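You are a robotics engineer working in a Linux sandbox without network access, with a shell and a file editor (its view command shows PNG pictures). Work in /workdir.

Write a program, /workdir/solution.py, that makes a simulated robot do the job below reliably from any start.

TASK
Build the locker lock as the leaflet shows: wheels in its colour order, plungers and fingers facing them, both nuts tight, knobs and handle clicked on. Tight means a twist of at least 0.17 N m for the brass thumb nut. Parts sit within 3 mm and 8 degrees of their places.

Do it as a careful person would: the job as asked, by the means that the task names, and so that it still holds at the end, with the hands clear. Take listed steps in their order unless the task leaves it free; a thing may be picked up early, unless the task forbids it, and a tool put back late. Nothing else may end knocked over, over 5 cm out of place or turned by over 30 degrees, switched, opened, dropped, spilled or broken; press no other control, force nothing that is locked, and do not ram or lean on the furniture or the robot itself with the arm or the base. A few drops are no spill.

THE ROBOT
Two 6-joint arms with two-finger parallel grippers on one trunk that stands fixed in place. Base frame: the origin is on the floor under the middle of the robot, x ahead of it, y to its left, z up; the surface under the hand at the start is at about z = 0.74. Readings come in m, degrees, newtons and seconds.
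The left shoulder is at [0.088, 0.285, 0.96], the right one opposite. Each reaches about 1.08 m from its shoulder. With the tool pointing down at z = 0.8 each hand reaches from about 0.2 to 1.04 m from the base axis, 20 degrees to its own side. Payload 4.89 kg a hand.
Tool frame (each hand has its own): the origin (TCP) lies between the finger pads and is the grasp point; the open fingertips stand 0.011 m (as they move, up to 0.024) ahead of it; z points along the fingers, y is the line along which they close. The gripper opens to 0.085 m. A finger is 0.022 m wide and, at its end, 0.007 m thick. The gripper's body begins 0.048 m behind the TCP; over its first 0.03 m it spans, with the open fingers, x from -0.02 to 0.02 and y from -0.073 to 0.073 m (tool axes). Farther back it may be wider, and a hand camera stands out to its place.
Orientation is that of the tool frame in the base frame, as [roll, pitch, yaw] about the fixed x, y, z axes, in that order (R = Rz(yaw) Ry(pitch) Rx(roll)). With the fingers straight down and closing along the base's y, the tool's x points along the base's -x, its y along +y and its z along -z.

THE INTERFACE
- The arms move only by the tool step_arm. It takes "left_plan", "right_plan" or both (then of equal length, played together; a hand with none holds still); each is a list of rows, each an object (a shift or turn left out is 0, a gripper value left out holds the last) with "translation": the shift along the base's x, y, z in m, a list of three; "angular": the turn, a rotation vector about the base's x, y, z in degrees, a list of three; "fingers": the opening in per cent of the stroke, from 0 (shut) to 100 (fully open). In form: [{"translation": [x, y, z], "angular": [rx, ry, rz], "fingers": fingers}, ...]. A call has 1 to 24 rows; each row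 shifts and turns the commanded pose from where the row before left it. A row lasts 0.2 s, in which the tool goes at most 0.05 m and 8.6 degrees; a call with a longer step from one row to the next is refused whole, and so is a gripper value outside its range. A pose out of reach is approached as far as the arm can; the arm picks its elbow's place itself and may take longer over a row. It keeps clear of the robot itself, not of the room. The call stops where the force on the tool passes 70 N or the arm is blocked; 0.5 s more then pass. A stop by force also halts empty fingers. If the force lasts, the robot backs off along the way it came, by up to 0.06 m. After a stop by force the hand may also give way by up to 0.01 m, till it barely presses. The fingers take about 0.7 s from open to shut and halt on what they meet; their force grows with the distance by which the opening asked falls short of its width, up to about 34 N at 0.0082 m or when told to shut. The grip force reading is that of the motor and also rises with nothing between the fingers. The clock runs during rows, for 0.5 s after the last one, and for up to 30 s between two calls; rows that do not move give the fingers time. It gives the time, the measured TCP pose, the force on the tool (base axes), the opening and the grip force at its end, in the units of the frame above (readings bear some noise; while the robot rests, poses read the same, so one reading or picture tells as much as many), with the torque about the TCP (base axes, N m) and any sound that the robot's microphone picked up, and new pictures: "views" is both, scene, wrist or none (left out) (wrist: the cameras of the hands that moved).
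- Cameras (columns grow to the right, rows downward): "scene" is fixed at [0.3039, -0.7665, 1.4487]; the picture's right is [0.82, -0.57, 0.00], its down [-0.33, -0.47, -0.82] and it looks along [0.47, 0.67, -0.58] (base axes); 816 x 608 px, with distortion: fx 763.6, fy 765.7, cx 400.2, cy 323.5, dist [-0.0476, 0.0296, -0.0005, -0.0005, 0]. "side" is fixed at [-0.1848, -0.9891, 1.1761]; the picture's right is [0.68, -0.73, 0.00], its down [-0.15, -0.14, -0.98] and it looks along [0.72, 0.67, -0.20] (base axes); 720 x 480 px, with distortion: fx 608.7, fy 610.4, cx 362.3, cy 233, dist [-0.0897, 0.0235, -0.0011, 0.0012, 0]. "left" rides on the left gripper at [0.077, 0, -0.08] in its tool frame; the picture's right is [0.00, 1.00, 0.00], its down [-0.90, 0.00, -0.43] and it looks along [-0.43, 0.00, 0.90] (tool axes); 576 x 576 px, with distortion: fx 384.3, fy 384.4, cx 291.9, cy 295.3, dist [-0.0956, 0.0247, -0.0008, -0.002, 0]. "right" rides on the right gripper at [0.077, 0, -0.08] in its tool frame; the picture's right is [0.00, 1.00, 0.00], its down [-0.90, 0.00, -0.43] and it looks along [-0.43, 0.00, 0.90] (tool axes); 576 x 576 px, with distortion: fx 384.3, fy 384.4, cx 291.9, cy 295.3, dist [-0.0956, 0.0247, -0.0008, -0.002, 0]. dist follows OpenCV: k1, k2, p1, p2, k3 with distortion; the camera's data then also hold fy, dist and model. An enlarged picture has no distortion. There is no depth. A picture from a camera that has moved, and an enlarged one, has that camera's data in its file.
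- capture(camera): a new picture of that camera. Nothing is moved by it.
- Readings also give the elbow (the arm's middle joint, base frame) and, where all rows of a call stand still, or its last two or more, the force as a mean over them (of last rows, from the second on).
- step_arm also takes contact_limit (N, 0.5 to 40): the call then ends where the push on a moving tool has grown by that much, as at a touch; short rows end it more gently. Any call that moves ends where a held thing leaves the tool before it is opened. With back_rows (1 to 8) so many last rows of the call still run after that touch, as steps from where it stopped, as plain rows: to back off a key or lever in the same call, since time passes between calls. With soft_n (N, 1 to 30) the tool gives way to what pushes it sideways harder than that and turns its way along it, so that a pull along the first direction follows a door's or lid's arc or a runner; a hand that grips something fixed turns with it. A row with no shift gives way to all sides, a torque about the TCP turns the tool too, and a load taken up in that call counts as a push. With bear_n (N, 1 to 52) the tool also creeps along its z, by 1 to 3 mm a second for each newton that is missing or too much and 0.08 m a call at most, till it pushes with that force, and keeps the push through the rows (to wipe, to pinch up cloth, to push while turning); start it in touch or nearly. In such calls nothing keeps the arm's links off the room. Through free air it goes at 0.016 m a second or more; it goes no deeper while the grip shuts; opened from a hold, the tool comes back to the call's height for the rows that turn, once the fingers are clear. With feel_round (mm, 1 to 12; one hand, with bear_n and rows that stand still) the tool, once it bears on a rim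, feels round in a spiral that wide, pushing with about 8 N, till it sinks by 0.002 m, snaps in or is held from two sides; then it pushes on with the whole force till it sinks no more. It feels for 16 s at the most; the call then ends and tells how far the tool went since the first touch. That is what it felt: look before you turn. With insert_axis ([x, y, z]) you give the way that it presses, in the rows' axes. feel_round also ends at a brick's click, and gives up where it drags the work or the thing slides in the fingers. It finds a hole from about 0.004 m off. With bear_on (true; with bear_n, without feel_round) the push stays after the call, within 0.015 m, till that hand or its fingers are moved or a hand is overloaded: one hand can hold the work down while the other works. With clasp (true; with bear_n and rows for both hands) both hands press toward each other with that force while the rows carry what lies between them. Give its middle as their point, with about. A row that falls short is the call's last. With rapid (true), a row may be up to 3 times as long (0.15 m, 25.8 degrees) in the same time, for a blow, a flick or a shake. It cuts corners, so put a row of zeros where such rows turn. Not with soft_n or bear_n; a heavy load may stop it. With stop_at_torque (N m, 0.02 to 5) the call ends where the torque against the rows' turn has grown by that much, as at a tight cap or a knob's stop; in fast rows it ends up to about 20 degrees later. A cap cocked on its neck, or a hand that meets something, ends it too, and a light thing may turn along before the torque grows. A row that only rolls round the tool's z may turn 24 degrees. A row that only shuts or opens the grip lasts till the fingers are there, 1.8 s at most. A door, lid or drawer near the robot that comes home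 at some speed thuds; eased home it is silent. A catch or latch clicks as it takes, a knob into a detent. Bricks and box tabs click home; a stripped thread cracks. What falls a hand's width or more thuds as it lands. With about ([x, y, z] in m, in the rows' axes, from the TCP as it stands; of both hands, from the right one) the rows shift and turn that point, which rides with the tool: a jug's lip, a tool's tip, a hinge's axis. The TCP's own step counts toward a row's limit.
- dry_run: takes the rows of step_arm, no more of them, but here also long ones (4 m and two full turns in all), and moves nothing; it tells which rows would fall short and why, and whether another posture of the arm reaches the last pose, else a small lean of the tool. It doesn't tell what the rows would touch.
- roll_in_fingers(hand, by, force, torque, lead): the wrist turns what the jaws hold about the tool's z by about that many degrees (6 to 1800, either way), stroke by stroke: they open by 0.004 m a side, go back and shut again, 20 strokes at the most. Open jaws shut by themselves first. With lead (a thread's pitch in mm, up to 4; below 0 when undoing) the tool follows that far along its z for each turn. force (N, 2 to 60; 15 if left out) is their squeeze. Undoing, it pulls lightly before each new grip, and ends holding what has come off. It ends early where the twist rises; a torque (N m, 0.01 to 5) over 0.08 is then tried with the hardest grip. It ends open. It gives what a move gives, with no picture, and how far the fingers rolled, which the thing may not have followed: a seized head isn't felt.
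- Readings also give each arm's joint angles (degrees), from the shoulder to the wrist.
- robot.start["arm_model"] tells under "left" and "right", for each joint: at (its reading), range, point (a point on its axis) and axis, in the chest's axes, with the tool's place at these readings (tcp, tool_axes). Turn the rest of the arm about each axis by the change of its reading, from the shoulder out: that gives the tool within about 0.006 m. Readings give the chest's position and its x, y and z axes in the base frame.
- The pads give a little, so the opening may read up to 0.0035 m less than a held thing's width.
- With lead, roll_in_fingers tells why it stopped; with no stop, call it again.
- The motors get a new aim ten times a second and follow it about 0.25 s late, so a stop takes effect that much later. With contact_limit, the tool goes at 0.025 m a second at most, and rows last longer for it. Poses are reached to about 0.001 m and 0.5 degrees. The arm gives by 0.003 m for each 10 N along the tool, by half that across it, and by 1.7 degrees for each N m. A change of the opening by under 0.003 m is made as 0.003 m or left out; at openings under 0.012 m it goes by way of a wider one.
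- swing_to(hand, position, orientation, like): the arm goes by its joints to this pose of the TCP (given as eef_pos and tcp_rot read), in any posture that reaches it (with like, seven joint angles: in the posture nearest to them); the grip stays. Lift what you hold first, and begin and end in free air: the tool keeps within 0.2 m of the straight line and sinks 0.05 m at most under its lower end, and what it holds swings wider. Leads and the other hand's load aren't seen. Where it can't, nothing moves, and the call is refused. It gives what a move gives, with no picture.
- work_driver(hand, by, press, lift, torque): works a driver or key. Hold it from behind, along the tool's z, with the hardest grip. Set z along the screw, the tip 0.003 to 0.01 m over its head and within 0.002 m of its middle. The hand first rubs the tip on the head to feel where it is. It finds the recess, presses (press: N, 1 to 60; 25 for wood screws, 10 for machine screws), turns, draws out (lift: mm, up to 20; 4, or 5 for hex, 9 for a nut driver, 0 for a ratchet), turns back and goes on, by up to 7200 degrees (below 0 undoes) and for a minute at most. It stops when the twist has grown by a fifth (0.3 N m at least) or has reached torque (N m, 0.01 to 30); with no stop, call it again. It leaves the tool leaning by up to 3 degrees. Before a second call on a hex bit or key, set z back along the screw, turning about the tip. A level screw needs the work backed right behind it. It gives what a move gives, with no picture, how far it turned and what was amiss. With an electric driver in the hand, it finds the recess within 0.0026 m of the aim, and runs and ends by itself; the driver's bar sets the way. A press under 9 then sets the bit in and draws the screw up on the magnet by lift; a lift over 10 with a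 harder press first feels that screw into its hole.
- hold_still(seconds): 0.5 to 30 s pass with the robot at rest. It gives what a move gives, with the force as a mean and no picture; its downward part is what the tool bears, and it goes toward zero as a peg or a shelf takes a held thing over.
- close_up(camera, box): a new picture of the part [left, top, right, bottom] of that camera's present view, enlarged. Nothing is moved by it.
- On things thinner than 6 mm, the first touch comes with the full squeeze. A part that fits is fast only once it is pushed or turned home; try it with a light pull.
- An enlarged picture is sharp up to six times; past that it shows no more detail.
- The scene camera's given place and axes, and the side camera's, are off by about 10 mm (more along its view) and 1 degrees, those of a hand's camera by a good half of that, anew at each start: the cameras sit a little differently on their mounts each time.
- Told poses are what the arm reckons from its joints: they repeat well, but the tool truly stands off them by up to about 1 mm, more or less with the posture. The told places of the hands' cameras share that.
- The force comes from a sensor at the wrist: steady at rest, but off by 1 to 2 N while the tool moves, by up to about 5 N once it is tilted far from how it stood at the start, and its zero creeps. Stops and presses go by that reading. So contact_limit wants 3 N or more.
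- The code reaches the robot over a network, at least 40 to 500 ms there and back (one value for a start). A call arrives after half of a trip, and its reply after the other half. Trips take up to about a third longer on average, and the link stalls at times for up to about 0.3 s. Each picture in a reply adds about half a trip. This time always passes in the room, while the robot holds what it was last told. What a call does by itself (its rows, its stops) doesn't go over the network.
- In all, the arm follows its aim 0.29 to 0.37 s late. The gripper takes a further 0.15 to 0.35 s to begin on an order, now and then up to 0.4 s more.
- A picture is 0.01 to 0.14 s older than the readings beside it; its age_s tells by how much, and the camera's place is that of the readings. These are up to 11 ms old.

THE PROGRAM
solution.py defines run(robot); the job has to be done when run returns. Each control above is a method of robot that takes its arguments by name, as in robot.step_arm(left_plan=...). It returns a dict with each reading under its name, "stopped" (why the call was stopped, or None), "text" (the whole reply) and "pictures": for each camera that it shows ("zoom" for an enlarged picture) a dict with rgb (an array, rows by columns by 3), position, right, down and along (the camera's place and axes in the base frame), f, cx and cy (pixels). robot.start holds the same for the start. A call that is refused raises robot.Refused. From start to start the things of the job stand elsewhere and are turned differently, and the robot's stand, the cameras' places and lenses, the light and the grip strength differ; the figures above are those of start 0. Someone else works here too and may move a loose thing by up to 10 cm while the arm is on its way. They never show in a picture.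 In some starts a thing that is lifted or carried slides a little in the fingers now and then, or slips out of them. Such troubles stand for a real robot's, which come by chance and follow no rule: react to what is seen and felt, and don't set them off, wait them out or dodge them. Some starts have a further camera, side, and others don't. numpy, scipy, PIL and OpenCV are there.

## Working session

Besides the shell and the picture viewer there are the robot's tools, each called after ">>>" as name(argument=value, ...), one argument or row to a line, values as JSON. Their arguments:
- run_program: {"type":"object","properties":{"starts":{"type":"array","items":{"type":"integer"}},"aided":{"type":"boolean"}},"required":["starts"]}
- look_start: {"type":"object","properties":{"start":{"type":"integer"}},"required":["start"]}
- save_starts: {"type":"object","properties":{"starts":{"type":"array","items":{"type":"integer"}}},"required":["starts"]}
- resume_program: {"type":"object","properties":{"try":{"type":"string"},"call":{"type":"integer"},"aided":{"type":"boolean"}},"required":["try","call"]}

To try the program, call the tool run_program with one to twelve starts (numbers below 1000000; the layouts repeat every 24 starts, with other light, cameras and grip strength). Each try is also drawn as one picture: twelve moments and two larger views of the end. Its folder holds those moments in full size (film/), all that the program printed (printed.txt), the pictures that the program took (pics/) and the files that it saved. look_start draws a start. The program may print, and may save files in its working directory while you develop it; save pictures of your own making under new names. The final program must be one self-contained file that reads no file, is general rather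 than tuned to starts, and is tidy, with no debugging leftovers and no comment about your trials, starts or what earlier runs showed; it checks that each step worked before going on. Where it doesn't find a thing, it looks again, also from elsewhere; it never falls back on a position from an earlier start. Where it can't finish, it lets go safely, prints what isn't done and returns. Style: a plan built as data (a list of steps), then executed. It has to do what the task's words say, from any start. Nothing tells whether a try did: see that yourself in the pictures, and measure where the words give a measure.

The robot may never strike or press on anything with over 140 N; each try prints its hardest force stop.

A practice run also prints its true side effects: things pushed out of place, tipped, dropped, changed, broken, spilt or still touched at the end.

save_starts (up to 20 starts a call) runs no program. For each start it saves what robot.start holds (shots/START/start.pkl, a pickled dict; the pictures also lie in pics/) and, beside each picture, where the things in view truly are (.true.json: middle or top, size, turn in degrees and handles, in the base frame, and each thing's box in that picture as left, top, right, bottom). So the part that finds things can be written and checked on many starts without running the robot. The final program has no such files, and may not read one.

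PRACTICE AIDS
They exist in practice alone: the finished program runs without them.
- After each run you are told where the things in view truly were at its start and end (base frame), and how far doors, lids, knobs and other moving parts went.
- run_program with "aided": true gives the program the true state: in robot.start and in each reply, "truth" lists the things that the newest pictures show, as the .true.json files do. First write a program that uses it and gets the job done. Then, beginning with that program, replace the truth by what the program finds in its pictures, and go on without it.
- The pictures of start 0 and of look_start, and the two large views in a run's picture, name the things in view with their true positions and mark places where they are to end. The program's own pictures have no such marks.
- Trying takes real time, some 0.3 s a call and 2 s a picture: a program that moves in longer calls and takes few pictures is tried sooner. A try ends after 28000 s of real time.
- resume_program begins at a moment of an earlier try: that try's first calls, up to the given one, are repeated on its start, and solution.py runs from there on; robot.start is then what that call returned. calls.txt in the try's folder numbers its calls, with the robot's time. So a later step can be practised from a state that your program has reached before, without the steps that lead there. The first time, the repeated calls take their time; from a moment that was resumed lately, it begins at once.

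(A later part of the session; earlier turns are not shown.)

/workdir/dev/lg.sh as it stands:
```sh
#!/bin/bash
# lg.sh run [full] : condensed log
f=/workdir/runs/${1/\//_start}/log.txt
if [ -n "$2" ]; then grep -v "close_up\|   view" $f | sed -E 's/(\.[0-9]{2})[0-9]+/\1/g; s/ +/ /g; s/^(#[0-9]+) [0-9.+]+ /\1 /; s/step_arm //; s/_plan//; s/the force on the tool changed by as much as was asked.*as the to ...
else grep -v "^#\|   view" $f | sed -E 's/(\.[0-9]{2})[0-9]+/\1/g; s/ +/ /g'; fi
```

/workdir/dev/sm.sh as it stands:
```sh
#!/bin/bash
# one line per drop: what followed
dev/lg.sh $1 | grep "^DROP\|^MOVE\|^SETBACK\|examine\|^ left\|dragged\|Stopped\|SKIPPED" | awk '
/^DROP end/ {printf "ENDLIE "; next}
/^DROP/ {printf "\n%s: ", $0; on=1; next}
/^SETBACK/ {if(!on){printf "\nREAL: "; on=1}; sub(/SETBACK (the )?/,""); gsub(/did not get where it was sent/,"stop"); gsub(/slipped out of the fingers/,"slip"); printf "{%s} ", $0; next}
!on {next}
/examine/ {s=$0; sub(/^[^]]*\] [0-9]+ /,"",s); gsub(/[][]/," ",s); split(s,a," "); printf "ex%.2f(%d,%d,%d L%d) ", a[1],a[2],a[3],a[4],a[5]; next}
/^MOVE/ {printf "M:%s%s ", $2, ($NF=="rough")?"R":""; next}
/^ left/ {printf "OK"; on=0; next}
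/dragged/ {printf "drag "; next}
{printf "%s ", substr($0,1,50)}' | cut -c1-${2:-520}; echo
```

>>> run_program(
  starts=[72,73,74,75,76,77,78,79,80,81,82,83],
  aided=true,
)

```text
start 72: the program ran to its end; ended at 1698 s after 641 calls; force stops 0; side effects: none; picture: runs/024_start72/film.png
truly, at the start (base frame, m): white collar middle [0.735, 0.24, 0.744], turned -50.0 degrees; red code wheel middle [0.962, 0.026, 0.755], turned -15.0 degrees; green click spring middle [0.578, 0.215, 0.749], turned -82.0 degrees; white collar middle [0.882, 0.288, 0.744], turned 13.0 degrees; yellow code wheel middle [0.932, 0.47, 0.755], turned 73.0 degrees; green click spring middle [0.678, 0.145, 0.749], turned -75.0 degrees; white collar middle [0.786, 0.337, 0.744], turned 170.0 degrees; blue code wheel middle [0.977, 0.115, 0.755], turned 93.0 degrees; green click spring middle [1.001, 0.205, 0.749], turned -115.0 degrees; brass fence bar middle [1.036, 0.368, 0.747], turned 110.0 degrees; steel latch cam middle [0.846, -0.479, 0.76], turned 4.0 degrees; orange spacer middle [0.669, 0.051, 0.75], turned -67.0 degrees; orange spacer middle [0.618, -0.216, 0.75], turned 5.0 degrees; teal lock cover middle [0.958, -0.205, 0.757], turned -104.0 degrees; black number knob middle [0.717, -0.023, 0.75], turned 3.0 degrees; black number knob middle [0.612, -0.09, 0.75], turned -93.0 degrees
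truly, at the end (base frame, m): white collar middle [0.85, 0.128, 0.766], turned -65.0 degrees; red code wheel middle [0.85, 0.128, 0.786], turned -90.0 degrees; green click spring middle [0.881, 0.003, 0.771], turned -90.0 degrees; white collar middle [0.85, 0.066, 0.766], turned -1.0 degrees; yellow code wheel middle [0.85, 0.066, 0.786], turned -91.0 degrees; green click spring middle [0.88, 0.128, 0.771], turned -90.0 degrees; white collar middle [0.85, 0.004, 0.766], turned 152.0 degrees; blue code wheel middle [0.85, 0.004, 0.786], turned -90.0 degrees; green click spring middle [0.881, 0.066, 0.771], turned -90.0 degrees; brass fence bar middle [0.819, 0.066, 0.769], turned -90.0 degrees; steel latch cam middle [0.874, -0.062, 0.782], turned -90.0 degrees; orange spacer middle [0.85, 0.177, 0.772], turned -68.0 degrees; orange spacer middle [0.85, -0.119, 0.772], turned 21.0 degrees; teal lock cover middle [0.85, 0.03, 0.785], turned -90.0 degrees; black number knob middle [0.85, 0.128, 0.8], turned -88.0 degrees; black number knob middle [0.85, 0.004, 0.8], turned -91.0 degrees

start 73: the program ran to its end; ended at 1808 s after 696 calls; force stops 0; side effects: none; picture: runs/024_start73/film.png
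truly, at the start (base frame, m): white collar middle [0.679, 0.37, 0.744], turned 116.0 degrees; red code wheel middle [0.873, 0.439, 0.755], turned 135.0 degrees; green click spring middle [0.949, 0.121, 0.749], turned 95.0 degrees; white collar middle [0.734, 0.17, 0.744], turned -53.0 degrees; yellow code wheel middle [0.843, 0.318, 0.755], turned -159.0 degrees; green click spring middle [0.947, 0.227, 0.749], turned 42.0 degrees; white collar middle [0.707, 0.131, 0.744], turned -88.0 degrees; blue code wheel middle [0.682, 0.284, 0.755], turned 10.0 degrees; green click spring middle [0.768, 0.357, 0.749], turned 51.0 degrees; brass fence bar middle [0.992, 0.318, 0.747], turned 174.0 degrees; steel latch cam middle [0.867, -0.236, 0.76], turned 135.0 degrees; orange spacer middle [0.906, -0.165, 0.75], turned 53.0 degrees; orange spacer middle [0.648, -0.262, 0.75], turned 99.0 degrees; teal lock cover middle [0.995, -0.139, 0.757], turned -89.0 degrees; black number knob middle [0.716, 0.034, 0.75], turned -15.0 degrees; black number knob middle [0.932, -0.43, 0.75], turned -158.0 degrees
truly, at the end (base frame, m): white collar middle [0.85, 0.003, 0.766], turned 86.0 degrees; red code wheel middle [0.85, 0.128, 0.786], turned -91.0 degrees; green click spring middle [0.88, 0.004, 0.771], turned -92.0 degrees; white collar middle [0.85, 0.128, 0.766], turned -53.0 degrees; yellow code wheel middle [0.849, 0.066, 0.786], turned -90.0 degrees; green click spring middle [0.88, 0.127, 0.771], turned -90.0 degrees; white collar middle [0.85, 0.065, 0.766], turned -87.0 degrees; blue code wheel middle [0.85, 0.003, 0.786], turned -89.0 degrees; green click spring middle [0.881, 0.066, 0.771], turned -90.0 degrees; brass fence bar middle [0.819, 0.066, 0.769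], turned -90.0 degrees; steel latch cam middle [0.874, -0.062, 0.782], turned -90.0 degrees; orange spacer middle [0.851, 0.177, 0.772], turned -173.0 degrees; orange spacer middle [0.85, -0.118, 0.772], turned 114.0 degrees; teal lock cover middle [0.851, 0.03, 0.785], turned -90.0 degrees; black number knob middle [0.85, 0.128, 0.8], turned -90.0 degrees; black number knob middle [0.85, 0.003, 0.8], turned -92.0 degrees

start 74: the program ran to its end; ended at 1810 s after 608 calls; force stops 0; side effects: none; picture: runs/024_start74/film.png
truly, at the start (base frame, m): white collar middle [0.994, 0.059, 0.744], turned 23.0 degrees; red code wheel middle [0.751, 0.295, 0.755], turned -84.0 degrees; green click spring middle [0.942, 0.426, 0.749], turned 80.0 degrees; white collar middle [1.058, 0.127, 0.744], turned 67.0 degrees; yellow code wheel middle [0.854, 0.519, 0.755], turned -18.0 degrees; green click spring middle [0.889, 0.294, 0.749], turned -60.0 degrees; white collar middle [0.869, 0.251, 0.744], turned -174.0 degrees; blue code wheel middle [1.052, 0.356, 0.755], turned 93.0 degrees; green click spring middle [0.66, 0.077, 0.749], turned -33.0 degrees; brass fence bar middle [0.953, 0.206, 0.747], turned -87.0 degrees; steel latch cam middle [0.699, -0.053, 0.76], turned 89.0 degrees; orange spacer middle [0.706, -0.432, 0.75], turned -151.0 degrees; orange spacer middle [0.844, -0.401, 0.75], turned 133.0 degrees; teal lock cover middle [0.989, -0.2, 0.757], turned -85.0 degrees; black number knob middle [0.751, -0.155, 0.75], turned -51.0 degrees; black number knob middle [0.583, -0.245, 0.75], turned 114.0 degrees
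truly, at the end (base frame, m): white collar middle [0.85, 0.066, 0.766], turned 116.0 degrees; red code wheel middle [0.85, 0.128, 0.786], turned -91.0 degrees; green click spring middle [0.88, 0.004, 0.771], turned -90.0 degrees; white collar middle [0.85, 0.004, 0.766], turned -176.0 degrees; yellow code wheel middle [0.85, 0.066, 0.786], turned -83.0 degrees; green click spring middle [0.887, 0.147, 0.773], turned 94.0 degrees; white collar middle [0.85, 0.128, 0.766], turned 171.0 degrees; blue code wheel middle [0.85, 0.004, 0.786], turned -109.0 degrees; green click spring middle [0.879, 0.066, 0.77], turned -90.0 degrees; brass fence bar middle [0.819, 0.066, 0.769], turned -90.0 degrees; steel latch cam middle [0.875, -0.062, 0.782], turned -90.0 degrees; orange spacer middle [0.85, -0.118, 0.772], turned -121.0 degrees; orange spacer middle [0.851, 0.178, 0.772], turned 29.0 degrees; teal lock cover middle [0.85, 0.029, 0.785], turned -90.0 degrees; black number knob middle [0.85, 0.128, 0.8], turned -88.0 degrees; black number knob middle [0.85, 0.066, 0.8], turned -92.0 degrees

start 75: the program ran to its end; ended at 1640 s after 609 calls; force stops 0; side effects: none; picture: runs/024_start75/film.png
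truly, at the start (base frame, m): white collar middle [0.725, -0.04, 0.744], turned -174.0 degrees; red code wheel middle [0.982, 0.466, 0.755], turned 115.0 degrees; green click spring middle [0.711, 0.261, 0.749], turned -39.0 degrees; white collar middle [0.766, 0.405, 0.744], turned -178.0 degrees; yellow code wheel middle [0.892, 0.364, 0.755], turned 39.0 degrees; green click spring middle [0.983, 0.244, 0.749], turned -45.0 degrees; white collar middle [0.948, 0.565, 0.744], turned 125.0 degrees; blue code wheel middle [0.718, 0.137, 0.755], turned -108.0 degrees; green click spring middle [0.717, 0.405, 0.749], turned -122.0 degrees; brass fence bar middle [0.65, 0.579, 0.747], turned 5.0 degrees; steel latch cam middle [0.737, 0.04, 0.76], turned 6.0 degrees; orange spacer middle [0.661, -0.063, 0.75], turned -102.0 degrees; orange spacer middle [0.88, -0.105, 0.75], turned 7.0 degrees; teal lock cover middle [0.966, -0.096, 0.757], turned -96.0 degrees; black number knob middle [0.626, 0.098, 0.75], turned 143.0 degrees; black number knob middle [0.95, 0.181, 0.75], turned 96.0 degrees
truly, at the end (base frame, m): white collar middle [0.851, 0.166, 0.766], turned -128.0 degrees; red code wheel middle [0.85, 0.228, 0.786], turned -91.0 degrees; green click spring middle [0.881, 0.228, 0.771], turned -90.0 degrees; white collar middle [0.851, 0.228, 0.766], turned 167.0 degrees; yellow code wheel middle [0.85, 0.165, 0.786], turned -91.0 degrees; green click spring middle [0.881, 0.104, 0.771], turned -89.0 degrees; white collar middle [0.849, 0.104, 0.766], turned 96.0 degrees; blue code wheel middle [0.85, 0.104, 0.786], turned -89.0 degrees; green click spring middle [0.88, 0.165, 0.771], turned -89.0 degrees; brass fence bar middle [0.819, 0.165, 0.769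], turned -90.0 degrees; steel latch cam middle [0.875, 0.037, 0.782], turned -90.0 degrees; orange spacer middle [0.85, 0.278, 0.772], turned -69.0 degrees; orange spacer middle [0.85, -0.018, 0.772], turned 6.0 degrees; teal lock cover middle [0.85, 0.13, 0.785], turned -90.0 degrees; black number knob middle [0.85, 0.228, 0.8], turned -91.0 degrees; black number knob middle [0.85, 0.165, 0.8], turned -92.0 degrees

start 76: the program ran to its end; ended at 1378 s after 555 calls; force stops 0; side effects: none; picture: runs/024_start76/film.png
truly, at the start (base frame, m): white collar middle [0.757, 0.37, 0.744], turned -34.0 degrees; red code wheel middle [1.001, 0.007, 0.755], turned 175.0 degrees; green click spring middle [0.958, 0.287, 0.749], turned -50.0 degrees; white collar middle [0.7, 0.112, 0.744], turned -158.0 degrees; yellow code wheel middle [1.037, 0.477, 0.755], turned -93.0 degrees; green click spring middle [0.905, 0.35, 0.749], turned 20.0 degrees; white collar middle [0.853, 0.491, 0.744], turned 128.0 degrees; blue code wheel middle [0.704, -0.023, 0.755], turned 59.0 degrees; green click spring middle [0.846, 0.278, 0.749], turned 55.0 degrees; brass fence bar middle [1.008, 0.25, 0.747], turned -90.0 degrees; steel latch cam middle [0.591, -0.199, 0.76], turned 106.0 degrees; orange spacer middle [0.645, 0.013, 0.75], turned -28.0 degrees; orange spacer middle [0.701, -0.146, 0.75], turned -13.0 degrees; teal lock cover middle [0.963, -0.215, 0.757], turned -95.0 degrees; black number knob middle [0.776, -0.294, 0.75], turned 82.0 degrees; black number knob middle [0.827, -0.204, 0.75], turned -168.0 degrees
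truly, at the end (base frame, m): white collar middle [0.85, 0.066, 0.766], turned -48.0 degrees; red code wheel middle [0.85, 0.127, 0.786], turned -95.0 degrees; green click spring middle [0.881, 0.066, 0.771], turned -90.0 degrees; white collar middle [0.85, 0.128, 0.766], turned -159.0 degrees; yellow code wheel middle [0.85, 0.065, 0.786], turned -92.0 degrees; green click spring middle [0.881, 0.127, 0.771], turned -90.0 degrees; blue code wheel middle [0.85, 0.003, 0.786], turned -90.0 degrees; green click spring middle [0.881, 0.004, 0.771], turned -90.0 degrees; brass fence bar middle [0.819, 0.065, 0.769], turned -90.0 degrees; steel latch cam middle [0.875, -0.062, 0.782], turned -90.0 degrees; orange spacer middle [0.85, 0.178, 0.772], turned -12.0 degrees; orange spacer middle [0.85, -0.119, 0.772], turned -12.0 degrees; teal lock cover middle [0.85, 0.029, 0.785], turned -90.0 degrees; black number knob middle [0.85, 0.127, 0.8], turned -89.0 degrees; black number knob middle [0.85, 0.065, 0.8], turned -90.0 degrees; black number knob middle [0.85, 0.003, 0.8], turned -90.0 degrees

start 77: the program ran to its end; ended at 2154 s after 657 calls; force stops 0; side effects: none; picture: runs/024_start77/film.png
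truly, at the start (base frame, m): white collar middle [0.851, 0.341, 0.744], turned -82.0 degrees; red code wheel middle [0.737, 0.247, 0.755], turned 169.0 degrees; green click spring middle [0.682, 0.093, 0.749], turned -55.0 degrees; white collar middle [1.042, 0.39, 0.744], turned 154.0 degrees; yellow code wheel middle [1.026, 0.495, 0.755], turned -79.0 degrees; green click spring middle [1.098, 0.337, 0.749], turned 42.0 degrees; white collar middle [0.819, 0.502, 0.744], turned 113.0 degrees; blue code wheel middle [0.75, 0.41, 0.755], turned -140.0 degrees; green click spring middle [0.736, 0.022, 0.749], turned -4.0 degrees; brass fence bar middle [0.981, 0.105, 0.747], turned -73.0 degrees; steel latch cam middle [0.682, -0.098, 0.76], turned -3.0 degrees; orange spacer middle [0.758, -0.11, 0.75], turned 0.0 degrees; orange spacer middle [0.659, -0.223, 0.75], turned 111.0 degrees; teal lock cover middle [0.984, -0.184, 0.757], turned -84.0 degrees; black number knob middle [0.69, -0.025, 0.75], turned 163.0 degrees; black number knob middle [0.69, -0.3, 0.75], turned -61.0 degrees
truly, at the end (base frame, m): white collar middle [0.85, 0.128, 0.766], turned -95.0 degrees; red code wheel middle [0.85, 0.128, 0.786], turned -89.0 degrees; green click spring middle [0.881, 0.128, 0.771], turned -90.0 degrees; white collar middle [0.85, 0.004, 0.766], turned -116.0 degrees; yellow code wheel middle [0.85, 0.066, 0.786], turned -89.0 degrees; green click spring middle [0.88, 0.003, 0.771], turned -90.0 degrees; white collar middle [0.85, 0.066, 0.766], turned -172.0 degrees; blue code wheel middle [0.85, 0.004, 0.786], turned -91.0 degrees; green click spring middle [0.88, 0.066, 0.771], turned -90.0 degrees; brass fence bar middle [0.819, 0.065, 0.769],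 turned -90.0 degrees; steel latch cam middle [0.875, -0.062, 0.782], turned -90.0 degrees; orange spacer middle [0.85, 0.177, 0.772], turned 1.0 degrees; orange spacer middle [0.85, -0.118, 0.772], turned 126.0 degrees; teal lock cover middle [0.85, 0.03, 0.785], turned -90.0 degrees; black number knob middle [0.69, -0.025, 0.75], turned 163.0 degrees; black number knob middle [0.69, -0.3, 0.75], turned -61.0 degrees

start 78: the program ran to its end; ended at 933 s after 476 calls; force stops 0; side effects: none; picture: runs/024_start78/film.png
truly, at the start (base frame, m): white collar middle [0.986, 0.256, 0.744], turned -135.0 degrees; red code wheel middle [0.831, 0.398, 0.755], turned -177.0 degrees; green click spring middle [0.895, 0.506, 0.749], turned 44.0 degrees; white collar middle [0.707, 0.051, 0.744], turned -34.0 degrees; yellow code wheel middle [0.69, 0.412, 0.755], turned -33.0 degrees; green click spring middle [0.621, 0.118, 0.749], turned -49.0 degrees; white collar middle [0.73, 0.183, 0.744], turned 94.0 degrees; blue code wheel middle [0.85, 0.266, 0.755], turned 4.0 degrees; green click spring middle [0.787, 0.316, 0.749], turned -67.0 degrees; brass fence bar middle [1.062, 0.38, 0.747], turned 87.0 degrees; steel latch cam middle [0.625, -0.054, 0.76], turned 103.0 degrees; orange spacer middle [0.8, -0.327, 0.75], turned 89.0 degrees; orange spacer middle [0.755, -0.123, 0.75], turned -71.0 degrees; teal lock cover middle [0.985, -0.201, 0.757], turned -83.0 degrees; black number knob middle [0.88, -0.356, 0.75], turned -19.0 degrees; black number knob middle [0.625, -0.187, 0.75], turned 42.0 degrees
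truly, at the end (base frame, m): white collar middle [0.85, 0.004, 0.766], turned -134.0 degrees; red code wheel middle [0.85, 0.128, 0.786], turned -91.0 degrees; green click spring middle [0.881, 0.004, 0.771], turned -90.0 degrees; white collar middle [0.85, 0.065, 0.766], turned -36.0 degrees; yellow code wheel middle [0.85, 0.066, 0.786], turned -90.0 degrees; green click spring middle [0.881, 0.066, 0.771], turned -90.0 degrees; white collar middle [0.85, 0.128, 0.766], turned 95.0 degrees; blue code wheel middle [0.85, 0.004, 0.786], turned -89.0 degrees; green click spring middle [0.881, 0.128, 0.771], turned -90.0 degrees; brass fence bar middle [0.819, 0.066, 0.769], turned -90.0 degrees; steel latch cam middle [0.875, -0.062, 0.782], turned -90.0 degrees; orange spacer middle [0.85, -0.119, 0.772], turned 104.0 degrees; orange spacer middle [0.85, 0.179, 0.772], turned -56.0 degrees; teal lock cover middle [1.042, -0.115, 0.743], turned -93.0 degrees; black number knob middle [0.88, -0.356, 0.75], turned -19.0 degrees; black number knob middle [0.625, -0.187, 0.75], turned 42.0 degrees
SKIPPED cover no cover can be gripped

start 79: the program ran to its end; ended at 1881 s after 647 calls; force stops 0; side effects: none; picture: runs/024_start79/film.png
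truly, at the start (base frame, m): white collar middle [0.639, 0.033, 0.744], turned -82.0 degrees; red code wheel middle [0.891, 0.287, 0.755], turned -7.0 degrees; green click spring middle [0.949, -0.057, 0.749], turned -151.0 degrees; white collar middle [0.744, 0.094, 0.744], turned -159.0 degrees; yellow code wheel middle [0.854, 0.458, 0.755], turned -60.0 degrees; green click spring middle [0.968, 0.353, 0.749], turned -50.0 degrees; white collar middle [0.833, 0.337, 0.744], turned -121.0 degrees; blue code wheel middle [1.018, 0.051, 0.755], turned 19.0 degrees; green click spring middle [0.973, 0.206, 0.749], turned -16.0 degrees; brass fence bar middle [0.832, 0.185, 0.747], turned -170.0 degrees; steel latch cam middle [0.915, -0.257, 0.76], turned 49.0 degrees; orange spacer middle [0.865, -0.395, 0.75], turned -55.0 degrees; orange spacer middle [0.786, -0.475, 0.75], turned 1.0 degrees; teal lock cover middle [1.005, -0.236, 0.757], turned -90.0 degrees; black number knob middle [0.665, -0.035, 0.75], turned 134.0 degrees; black number knob middle [0.885, -0.466, 0.75], turned -116.0 degrees
truly, at the end (base frame, m): white collar middle [0.85, 0.016, 0.766], turned -97.0 degrees; red code wheel middle [0.85, 0.078, 0.786], turned -88.0 degrees; green click spring middle [0.881, 0.016, 0.771], turned -90.0 degrees; white collar middle [0.851, 0.078, 0.766], turned -160.0 degrees; yellow code wheel middle [0.85, 0.016, 0.786], turned -90.0 degrees; green click spring middle [0.881, 0.078, 0.771], turned -90.0 degrees; white collar middle [0.85, -0.046, 0.766], turned -135.0 degrees; blue code wheel middle [0.85, -0.046, 0.786], turned -90.0 degrees; green click spring middle [0.881, -0.046, 0.771], turned -90.0 degrees; brass fence bar middle [0.819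, 0.016, 0.769], turned -90.0 degrees; steel latch cam middle [0.875, -0.112, 0.782], turned -90.0 degrees; orange spacer middle [0.851, 0.128, 0.772], turned -151.0 degrees; orange spacer middle [0.85, -0.168, 0.772], turned 34.0 degrees; teal lock cover middle [0.85, -0.02, 0.785], turned -90.0 degrees; black number knob middle [0.665, -0.035, 0.75], turned 134.0 degrees; black number knob middle [0.885, -0.466, 0.75], turned -116.0 degrees
SKIPPED nut tries

start 80: the program ran to its end; ended at 1429 s after 539 calls; force stops 0; side effects: none; picture: runs/024_start80/film.png
truly, at the start (base frame, m): white collar middle [0.645, 0.368, 0.744], turned 11.0 degrees; red code wheel middle [0.751, 0.056, 0.755], turned 18.0 degrees; green click spring middle [0.731, 0.238, 0.749], turned 83.0 degrees; white collar middle [0.834, 0.441, 0.744], turned 115.0 degrees; yellow code wheel middle [0.843, 0.286, 0.755], turned -128.0 degrees; green click spring middle [0.737, 0.18, 0.749], turned -58.0 degrees; white collar middle [0.634, 0.243, 0.744], turned -76.0 degrees; blue code wheel middle [0.991, 0.034, 0.755], turned 39.0 degrees; green click spring middle [0.596, 0.315, 0.749], turned -99.0 degrees; brass fence bar middle [0.963, 0.443, 0.747], turned -115.0 degrees; steel latch cam middle [0.571, -0.069, 0.76], turned 32.0 degrees; orange spacer middle [0.735, -0.142, 0.75], turned 23.0 degrees; orange spacer middle [0.669, -0.171, 0.75], turned -40.0 degrees; teal lock cover middle [1.002, -0.234, 0.757], turned -87.0 degrees; black number knob middle [0.765, -0.34, 0.75], turned -103.0 degrees; black number knob middle [0.948, -0.489, 0.75], turned 67.0 degrees
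truly, at the end (base frame, m): white collar middle [0.851, 0.066, 0.766], turned -19.0 degrees; red code wheel middle [0.85, 0.128, 0.786], turned -90.0 degrees; green click spring middle [0.881, 0.004, 0.771], turned -90.0 degrees; white collar middle [0.85, 0.004, 0.766], turned 86.0 degrees; yellow code wheel middle [0.85, 0.066, 0.786], turned -90.0 degrees; green click spring middle [0.88, 0.128, 0.771], turned -90.0 degrees; white collar middle [0.85, 0.128, 0.766], turned -90.0 degrees; blue code wheel middle [0.85, 0.004, 0.786], turned -88.0 degrees; green click spring middle [0.881, 0.065, 0.771], turned -90.0 degrees; brass fence bar middle [0.819, 0.065, 0.769], turned -90.0 degrees; steel latch cam middle [0.875, -0.062, 0.782], turned -90.0 degrees; orange spacer middle [0.85, -0.118, 0.772], turned 31.0 degrees; orange spacer middle [0.849, 0.178, 0.772], turned -26.0 degrees; teal lock cover middle [0.849, 0.029, 0.785], turned -90.0 degrees; black number knob middle [0.85, 0.066, 0.8], turned -92.0 degrees; black number knob middle [0.85, 0.004, 0.8], turned -89.0 degrees

start 81: the program ran to its end; ended at 1529 s after 552 calls; force stops 0; side effects: none; picture: runs/024_start81/film.png
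truly, at the start (base frame, m): white collar middle [0.955, 0.427, 0.744], turned -77.0 degrees; red code wheel middle [0.915, 0.278, 0.755], turned -37.0 degrees; green click spring middle [1.001, 0.183, 0.749], turned -15.0 degrees; white collar middle [0.935, 0.494, 0.744], turned 113.0 degrees; yellow code wheel middle [0.653, 0.279, 0.755], turned 125.0 degrees; green click spring middle [0.731, 0.069, 0.749], turned 103.0 degrees; white collar middle [0.966, 0.119, 0.744], turned -77.0 degrees; blue code wheel middle [0.739, 0.236, 0.755], turned -138.0 degrees; green click spring middle [0.587, 0.195, 0.749], turned 21.0 degrees; brass fence bar middle [1.117, 0.313, 0.747], turned 176.0 degrees; steel latch cam middle [1.001, 0.061, 0.76], turned -109.0 degrees; orange spacer middle [0.699, -0.229, 0.75], turned 91.0 degrees; orange spacer middle [0.729, -0.451, 0.75], turned 75.0 degrees; teal lock cover middle [0.997, -0.169, 0.757], turned -84.0 degrees; black number knob middle [0.741, -0.058, 0.75], turned -62.0 degrees; black number knob middle [0.737, 0.141, 0.75], turned -139.0 degrees
truly, at the end (base frame, m): white collar middle [0.85, 0.127, 0.766], turned -108.0 degrees; red code wheel middle [0.85, 0.128, 0.786], turned -89.0 degrees; green click spring middle [0.88, 0.004, 0.771], turned -90.0 degrees; white collar middle [0.85, 0.004, 0.766], turned 9.0 degrees; yellow code wheel middle [0.85, 0.066, 0.786], turned 2.0 degrees; green click spring middle [0.881, 0.127, 0.771], turned -90.0 degrees; white collar middle [0.851, 0.066, 0.766], turned -107.0 degrees; blue code wheel middle [0.85, 0.004, 0.786], turned -79.0 degrees; green click spring middle [0.88, 0.066, 0.771], turned -87.0 degrees; brass fence bar middle [0.82, 0.066, 0.769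], turned -90.0 degrees; steel latch cam middle [0.875, -0.062, 0.782], turned -90.0 degrees; orange spacer middle [0.85, 0.177, 0.772], turned 105.0 degrees; orange spacer middle [0.85, -0.118, 0.772], turned 105.0 degrees; teal lock cover middle [0.85, 0.03, 0.785], turned -90.0 degrees; black number knob middle [0.85, 0.066, 0.8], turned -90.0 degrees; black number knob middle [0.85, 0.128, 0.8], turned -91.0 degrees

start 82: the program ran to its end; ended at 1039 s after 423 calls; force stops 0; side effects: none; picture: runs/024_start82/film.png
truly, at the start (base frame, m): white collar middle [0.807, 0.402, 0.744], turned 176.0 degrees; red code wheel middle [0.771, 0.484, 0.755], turned -46.0 degrees; green click spring middle [0.961, 0.115, 0.749], turned -156.0 degrees; white collar middle [0.617, 0.054, 0.744], turned 96.0 degrees; yellow code wheel middle [0.749, 0.316, 0.755], turned -91.0 degrees; green click spring middle [0.931, 0.285, 0.749], turned 60.0 degrees; white collar middle [0.727, 0.127, 0.744], turned 105.0 degrees; blue code wheel middle [0.813, 0.257, 0.755], turned -73.0 degrees; green click spring middle [0.658, 0.224, 0.749], turned -16.0 degrees; brass fence bar middle [1.098, 0.389, 0.747], turned -74.0 degrees; steel latch cam middle [0.814, -0.372, 0.76], turned -178.0 degrees; orange spacer middle [0.732, -0.161, 0.75], turned 47.0 degrees; orange spacer middle [0.673, -0.115, 0.75], turned 176.0 degrees; teal lock cover middle [0.996, -0.113, 0.757], turned -93.0 degrees; black number knob middle [0.974, -0.4, 0.75], turned -159.0 degrees; black number knob middle [0.739, -0.008, 0.75], turned -21.0 degrees
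truly, at the end (base frame, m): white collar middle [0.849, 0.004, 0.766], turned 145.0 degrees; red code wheel middle [0.85, 0.128, 0.786], turned -90.0 degrees; green click spring middle [0.881, 0.003, 0.771], turned -89.0 degrees; white collar middle [0.85, 0.066, 0.766], turned 97.0 degrees; yellow code wheel middle [0.85, 0.066, 0.786], turned -91.0 degrees; green click spring middle [0.881, 0.065, 0.771], turned -90.0 degrees; white collar middle [0.85, 0.127, 0.766], turned 105.0 degrees; blue code wheel middle [0.85, 0.004, 0.786], turned -89.0 degrees; green click spring middle [0.88, 0.128, 0.771], turned -90.0 degrees; brass fence bar middle [0.56, 0.263, 0.747], turned 120.0 degrees; steel latch cam middle [0.875, -0.062, 0.782], turned -91.0 degrees; orange spacer middle [0.85, -0.118, 0.772], turned 45.0 degrees; orange spacer middle [0.85, 0.178, 0.772], turned -171.0 degrees; teal lock cover middle [0.996, -0.113, 0.757], turned -93.0 degrees; black number knob middle [0.974, -0.4, 0.75], turned -159.0 degrees; black number knob middle [0.739, -0.008, 0.75], turned -21.0 degrees
SKIPPED fence tries

start 83: the program ran to its end; ended at 1368 s after 541 calls; force stops 0; side effects: none; picture: runs/024_start83/film.png
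truly, at the start (base frame, m): white collar middle [1.012, 0.392, 0.744], turned 82.0 degrees; red code wheel middle [0.935, 0.336, 0.755], turned -68.0 degrees; green click spring middle [0.784, 0.581, 0.749], turned -53.0 degrees; white collar middle [0.671, 0.257, 0.744], turned 55.0 degrees; yellow code wheel middle [0.577, 0.331, 0.755], turned 78.0 degrees; green click spring middle [1.055, 0.144, 0.749], turned -78.0 degrees; white collar middle [0.816, 0.353, 0.744], turned 99.0 degrees; blue code wheel middle [0.968, 0.119, 0.755], turned -136.0 degrees; green click spring middle [0.757, 0.352, 0.749], turned -21.0 degrees; brass fence bar middle [0.939, 0.523, 0.747], turned -99.0 degrees; steel latch cam middle [0.886, -0.185, 0.76], turned -32.0 degrees; orange spacer middle [0.931, -0.306, 0.75], turned -33.0 degrees; orange spacer middle [0.838, -0.289, 0.75], turned 46.0 degrees; teal lock cover middle [0.98, -0.103, 0.757], turned -87.0 degrees; black number knob middle [0.788, -0.177, 0.75], turned 10.0 degrees; black number knob middle [0.888, -0.084, 0.75], turned 25.0 degrees
truly, at the end (base frame, m): white collar middle [0.85, 0.104, 0.766], turned -68.0 degrees; red code wheel middle [0.85, 0.228, 0.786], turned -90.0 degrees; green click spring middle [0.881, 0.166, 0.771], turned -90.0 degrees; white collar middle [0.85, 0.166, 0.766], turned 40.0 degrees; yellow code wheel middle [0.85, 0.166, 0.786], turned -90.0 degrees; green click spring middle [0.881, 0.104, 0.771], turned -90.0 degrees; white collar middle [0.851, 0.228, 0.766], turned 99.0 degrees; blue code wheel middle [0.85, 0.104, 0.786], turned -91.0 degrees; green click spring middle [0.88, 0.227, 0.771], turned -90.0 degrees; brass fence bar middle [0.82, 0.166, 0.769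], turned -90.0 degrees; steel latch cam middle [0.874, 0.038, 0.782], turned -90.0 degrees; orange spacer middle [0.85, -0.018, 0.772], turned -15.0 degrees; orange spacer middle [0.851, 0.278, 0.772], turned -44.0 degrees; teal lock cover middle [0.849, 0.13, 0.785], turned -90.0 degrees; black number knob middle [0.85, 0.166, 0.8], turned -90.0 degrees; black number knob middle [0.85, 0.104, 0.8], turned -90.0 degrees
```

```bash
cd /workdir; for s in 72 73 74 75 76 77 78 79 80 81 82 83; do echo -n "== $s"; dev/sm.sh 024/$s 900; done
```

```text
== 72
REAL: {left arm stop} ex0.81(847,230,747 L90) M:click OK
REAL: {fingers shut to 0 mm on the fence} ex0.89(956,342,747 L0) M:fence OK
DROP cover 6 31: {cover slip} ex0.77(860,-197,763 L9) ex0.91(860,-197,763 L8) M:cover OK
REAL: {right arm stop} ex0.75(904,-459,754 L0) ex0.74(904,-459,754 L0) M:handle OK

== 73
REAL: {fingers shut to 0 mm on the blue wheel} ex0.89(702,234,755 L0) M:blue OK
REAL: {left arm stop} ex0.87(946,206,749 L0) M:click OK
DROP cover 9 14: {cover slip} ex0.77(955,4,743 L0) ex0.76(955,4,743 L0) M:coverR drag ex0.88(949,303,743 L0) ex0.98(949,303,743 L0) M:cover OK
REAL: {knob cannot be made out in the fingers} ex0.89(876,-328,750 L0) M:knob OK

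== 74
DROP cover 5 15: {cover slip} ex0.81(949,-125,754 L4) ex0.86(949,-125,754 L4) M:cover {right arm stop} ex0.71(875,1,782 L0) ex0.74(876,1,782 L0) M:coverR {cover is not as it was last seen} M:coverR ex0.98(657,103,743 L0) M:cover OK

== 75
DROP cover 24 36: {cover slip} ex0.31(771,123,768 L70) ex0.28(805,100,780 L0) ex0.36(784,188,782 L90) ex0.33(920,-51,774 L90) ex0.21(786,256,743 L0) M:cover {cover is not as it was last seen} ex0.97(733,123,743 L0) M:cover OK

== 76
REAL: {fingers shut to 0 mm on the yellow wheel} ex0.85(1053,418,755 L0) M:yellow OK
DROP cover 3 20: {cover slip} ex0.74(914,-229,764 L3) ex0.90(914,-229,764 L3) M:cover OK

== 77
DROP cover 11 15: {cover slip} ex0.50(851,29,785 L0) ex0.50(851,29,785 L0) ex0.40(822,-30,809 L90) ex0.28(800,-14,789 L90) ex0.37(906,75,785 L90) ex0.20(851,162,785 L0) ex0.29(822,-103,793 L90) ex0.28(920,189,801 L86) ex0.34(795,7,779 L10) ex0.37(903,13,773 L25) ex0.27(893,45,743 L0) ex0.32(930,169,782 L90) ex0.41(923,-89,774 L90) ex0.41(920,-57,781 L90) ex0.42(895,45,743 L0) ex0.40(907,44,784 L0) ex0.29(914,181,795 L90) ex0.31(934,198,771 L90) ex0.36(926,190,786 L90) ex0.50(851,29,785 L0) ex0.51(851,29,785 L0) ex0.36(850,-24,786 L0) ex0.30(795,48,785 L4) ex0.32(906,163,790 L90) ex0.33(819,-99,808 L90) ex0.34(781,30,768 L90) ex0.42(795,11,792 L17) ex0.52(781,29,779 L87) ex0.40(907,3,785 L0) ex0.39(918,-4,794 L90) Stopped because CAP of the practice time. Not done 

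== 78
REAL: {fingers shut to 0 mm on the click spring} ex0.94(667,50,749 L0) M:click OK
REAL: {fingers shut to 0 mm on the fence} ex0.91(1073,378,747 L180) M:fenceR drag ex0.88(926,423,747 L0) M:fence OK
DROP cover 6 15: {cover slip} ex0.93(1044,-69,743 L0) M:coverR drag ex0.95(1043,-116,743 L0) {no cover can be gripped} ex0.95(1042,-116,743 L0) {no cover can be gripped} ex0.95(1042,-116,743 L0) SKIPPED cover no cover can be gripped Stopped because no cover can be gripped. Not done: 

== 79
REAL: {fingers shut to 0 mm on the spacer} ex0.92(813,-404,750 L0) M:spacer OK
DROP cover 10 15: {cover slip} ex0.76(952,-57,743 L0) ex0.77(952,-57,743 L0) M:coverR drag ex0.94(959,240,743 L0) ex0.98(958,239,743 L0) M:cover OK
REAL: {nut is not where it was left} ex0.81(850,-169,793 L180) M:nutR {nut is not as it was last seen} M:nutR {nut did not come up} ex0.42(1035,-142,753 L53) ex0.33(1035,-143,753 L54) ex0.81(850,-169,793 L180) M:nutR {nut is not as it was last seen} M:nutR {nut did not come up} ex0.44(1034,-142,753 L53) ex0.30(1017,-143,753 L59) ex0.82(850,-169,793 L180) M:nutR {nut is not as it was last seen} M:nutR {nut did not come up} ex0.41(1034,-143,753 L53) ex0.34(1035,-142,753 L54) ex0.82(850,-169,793 L180) M:nutR {nut is not as it was last seen} M:nutR {nut did not come up} ex0.34(1035,-142,753 L53) ex0.82(850,-169,793 L180) M:nutR {nut is not as it was last seen} SKIPPED nut tries Stopped because tries. Not done: handle, knob, kno 

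== 80
REAL: {fingers shut to 0 mm on the spacer} ex0.98(750,-203,750 L0) M:spacer OK
DROP cover 7 21: {cover slip} ex0.93(951,-103,753 L22) ex0.94(950,-103,753 L22) M:coverR drag ex0.89(934,-302,743 L0) ex0.97(933,-302,743 L0) M:cover OK

== 81
DROP cover 10 15: {cover slip} ex0.77(983,7,743 L0) ex0.78(983,7,743 L0) M:cover {right arm stop} ex0.77(898,33,784 L28) ex0.84(898,34,784 L28) M:cover OK

== 82
REAL: {fingers shut to 24 mm on the fence} ex0.87(1096,370,747 L180) M:fenceR {fingers met something on their way to the fence} ex0.87(1094,371,747 L180) M:fenceR {fingers met something on their way to the fence} ex0.88(1095,369,747 L180) M:fenceR {fingers met something on their way to the fence} ex0.87(1094,369,747 L180) M:fenceR {fingers met something on their way to the fence} ex0.87(1094,369,747 L180) M:fenceR M:fenceR ex0.84(663,301,750 L90) M:fenceR M:fenceR M:fence {fingers shut to 0 mm on the fence} SKIPPED fence tries Stopped because tries. Not done: the check of the  

== 83
DROP cover 5 15: {cover slip} ex0.79(949,-33,754 L2) ex0.90(949,-33,755 L0) M:cover OK
```

```bash
cd /workdir; dev/lg.sh 024/82 f | awk '/MOVE fence/{f=1} f' | head -48 | cut -c1-230; awk '/MOVE fence/{f=1} f&&/view/{printf "%s:%s ", $2,$4; if(++n>12) exit}' runs/024_start82/log.txt
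```

```text
MOVE fence left 20.22 None 41.99 62.62 
#271 {right: 18} t=566.6 [370.3 -310.5 999.8] [-180.0 -0.1 -179.8] F[0.0 -1.5 0.2] M[0.22 0.01 0.01] w19.2/0.0 
#272 {left: 24} t=572.5 [1055.7 384.4 814.8] [-179.9 -42.0 -29.3] F[-1.1 -5.0 -1.0] M[0.48 -0.18 0.44] w63.4/0.1 
#273 {left: 1} t=573.6 [1055.8 384.4 815.0] [-179.8 -42.1 -29.4] F[-0.8 -5.1 -0.9] M[0.5 -0.14 0.45] w63.4/0.0 
 confirm fence 0.91 [-1.13 0.31 0. 0. 0. -0. ] False
#275 {left: 16 contact_limit: 6} t=578.8 [1092.5 373.1 766.7] [-179.8 -42.1 -29.4] F[-1.5 -5.1 -1.0] M[0.48 -0.22 0.48] w63.4/0.1 
#276 {left: 1} t=581.4 [1093.0 373.0 771.5] [-179.5 -42.6 -29.7] F[-2.1 -4.0 4.9] M[0.43 -0.26 0.24] w23.7/40.4 
#277 {left: 7 contact_limit: 6} t=582.8 [1093.1 373.3 771.5] [-179.6 -42.4 -29.8] F[0.0 -4.2 0.3] M[0.49 -0.19 0.35] w22.4/39.6 stopped in row 3 (left hand): touch
#278 {left: 1} t=584.1 [1092.9 372.9 771.6] [-179.9 -42.0 -29.2] F[-0.2 -4.5 -0.2] M[0.45 -0.23 0.34] w22.4/40.1 
#279 {left: 1} t=585.7 [1092.9 372.8 771.5] [-179.9 -42.0 -29.2] F[-0.6 -4.6 -0.8] M[0.46 -0.12 0.39] w32.6/0.1 
#280 {left: 5} t=587.6 [1068.5 383.9 800.6] [179.9 -41.8 -28.6] F[-0.9 -5.4 -0.5] M[0.56 -0.12 0.46] w32.6/0.1 
SETBACK the fingers shut to 24 mm on the fence
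#281 {left: 24} t=593.5 [970.8 395.1 1004.0] [-179.8 8.4 178.8] F[0.4 -1.0 -1.2] M[0.15 0.04 0.01] w85.1/0.1 
#282 {left: 2} t=594.9 [970.8 395.1 1004.0] [-179.8 8.4 178.8] F[0.0 -1.2 -1.3] M[0.18 -0.02 0.01] w85.1/0.0 
#284 {left: 14} t=599.4 [972.7 365.0 995.3] [-172.2 2.0 -111.4] F[0.3 -0.8 -0.6] M[0.11 0.04 0.01] w85.1/0.0 
#286 {left: 24} t=606.0 [1001.6 365.5 881.1] [172.1 -0.5 87.4] F[0.7 0.0 -1.6] M[0.01 0.07 0.0] w85.1/0.1 
#287 {left: 2} t=607.4 [1001.7 365.2 881.8] [172.0 -0.5 87.4] F[0.2 -0.8 -1.2] M[0.12 0.01 0.02] w85.1/0.0 
#289 {left: 17} t=612.4 [1000.6 375.6 895.3] [-179.8 7.9 177.5] F[0.6 -0.8 -0.7] M[0.13 0.07 0.02] w85.1/0.0 
#291 {left: 17} t=617.5 [1002.8 380.7 881.8] [-172.0 -0.6 -92.9] F[-0.2 -0.5 -0.7] M[0.06 -0.05 0.01] w85.1/0.0 
 try 0.8 [1093.09 366.04 747.02] 0 148 0
 try 0.87 [1096.14 370.94 747.05] 0 -32 0
 try 0.87 [1096.14 370.94 747.05] 0 -32 0
 try 0.7 [1096.62 371.68 748.04] 57 -32 0
 try 0.23 [1089.16 367.57 739.61] 57 -24 -8
 try 0.26 [1086.63 369.14 758.9 ] 57 150 11
 try 0.02 [1058.04 394.38 810.62] 90 -129 -21
 try -0.01 [1062.3 389.65 801.09] 90 -138 -31
 try 0.04 [1048.36 401.64 800.71] 90 -120 -31
 try 0.73 [1095.27 369.08 748.03] 90 148 -3
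 try 0.72 [1095.24 369.06 748.08] 90 -32 -3
 try 0.72 [1095.23 369.06 748.09] 90 -32 -3
 try 0.06 [1057.92 395.72 812.52] 90 -123 -19
 try -0.06 [1078.15 374.54 745.74] 90 -145 -86
 try 0.04 [1055.7 398.56 813.88] 90 -118 -18
 try 0.88 [1096.14 370.95 747.03] 180 0 0
 try 0.8 [1093.1 366.03 747.03] 180 90 0
 try 0.88 [1096.14 370.95 747.03] 180 90 0
 try 0.84 [1096.13 370.93 746.97] 179 103 -1
 try 0.76 [1093.08 366.01 747.04] 1 148 -1
 try 0.83 [1096.13 370.92 747.02] 1 -32 -1
 try 0.76 [1093.08 366. 747.04] 179 -82 -1
 try 0.64 [1094.6 368.7 743.46] 95 148 -8
 try 0.66 [1095.29 369.2 748.22] 92 148 -3
 examine fence [1095.28 368.79 750. ] 103 0.87 [1096.14 370.95 747. ] 180.0 90.0
MOVE fence left 33.88 None 138.0 24 rough
#293 {left: 14} t=634.5 [1060.6 378.5 817.5] [-179.9 -41.9 -31.5] F[-1.0 -5.5 -0.5] M[0.57 -0.11 0.48] w23.7/0.1 
 confirm fence 0.87 [-0.39 0.19 0. 0. 0. 0. ] False
#295 {left: 16 contact_limit: 6} t=638.7 [1090.1 370.8 777.5] [-179.9 -41.9 -31.5] F[-0.7 -4.9 -1.5] M[0.41 -0.25 0.43] w23.7/0.0 stopped in row 13 (left hand): touch
105:confirm 106:haunts 107:haunts 108:examine 109:examine 110:examine 111:confirm 112:haunts 113:haunts 114:examine 115:examine 116:examine 117:confirm 
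```

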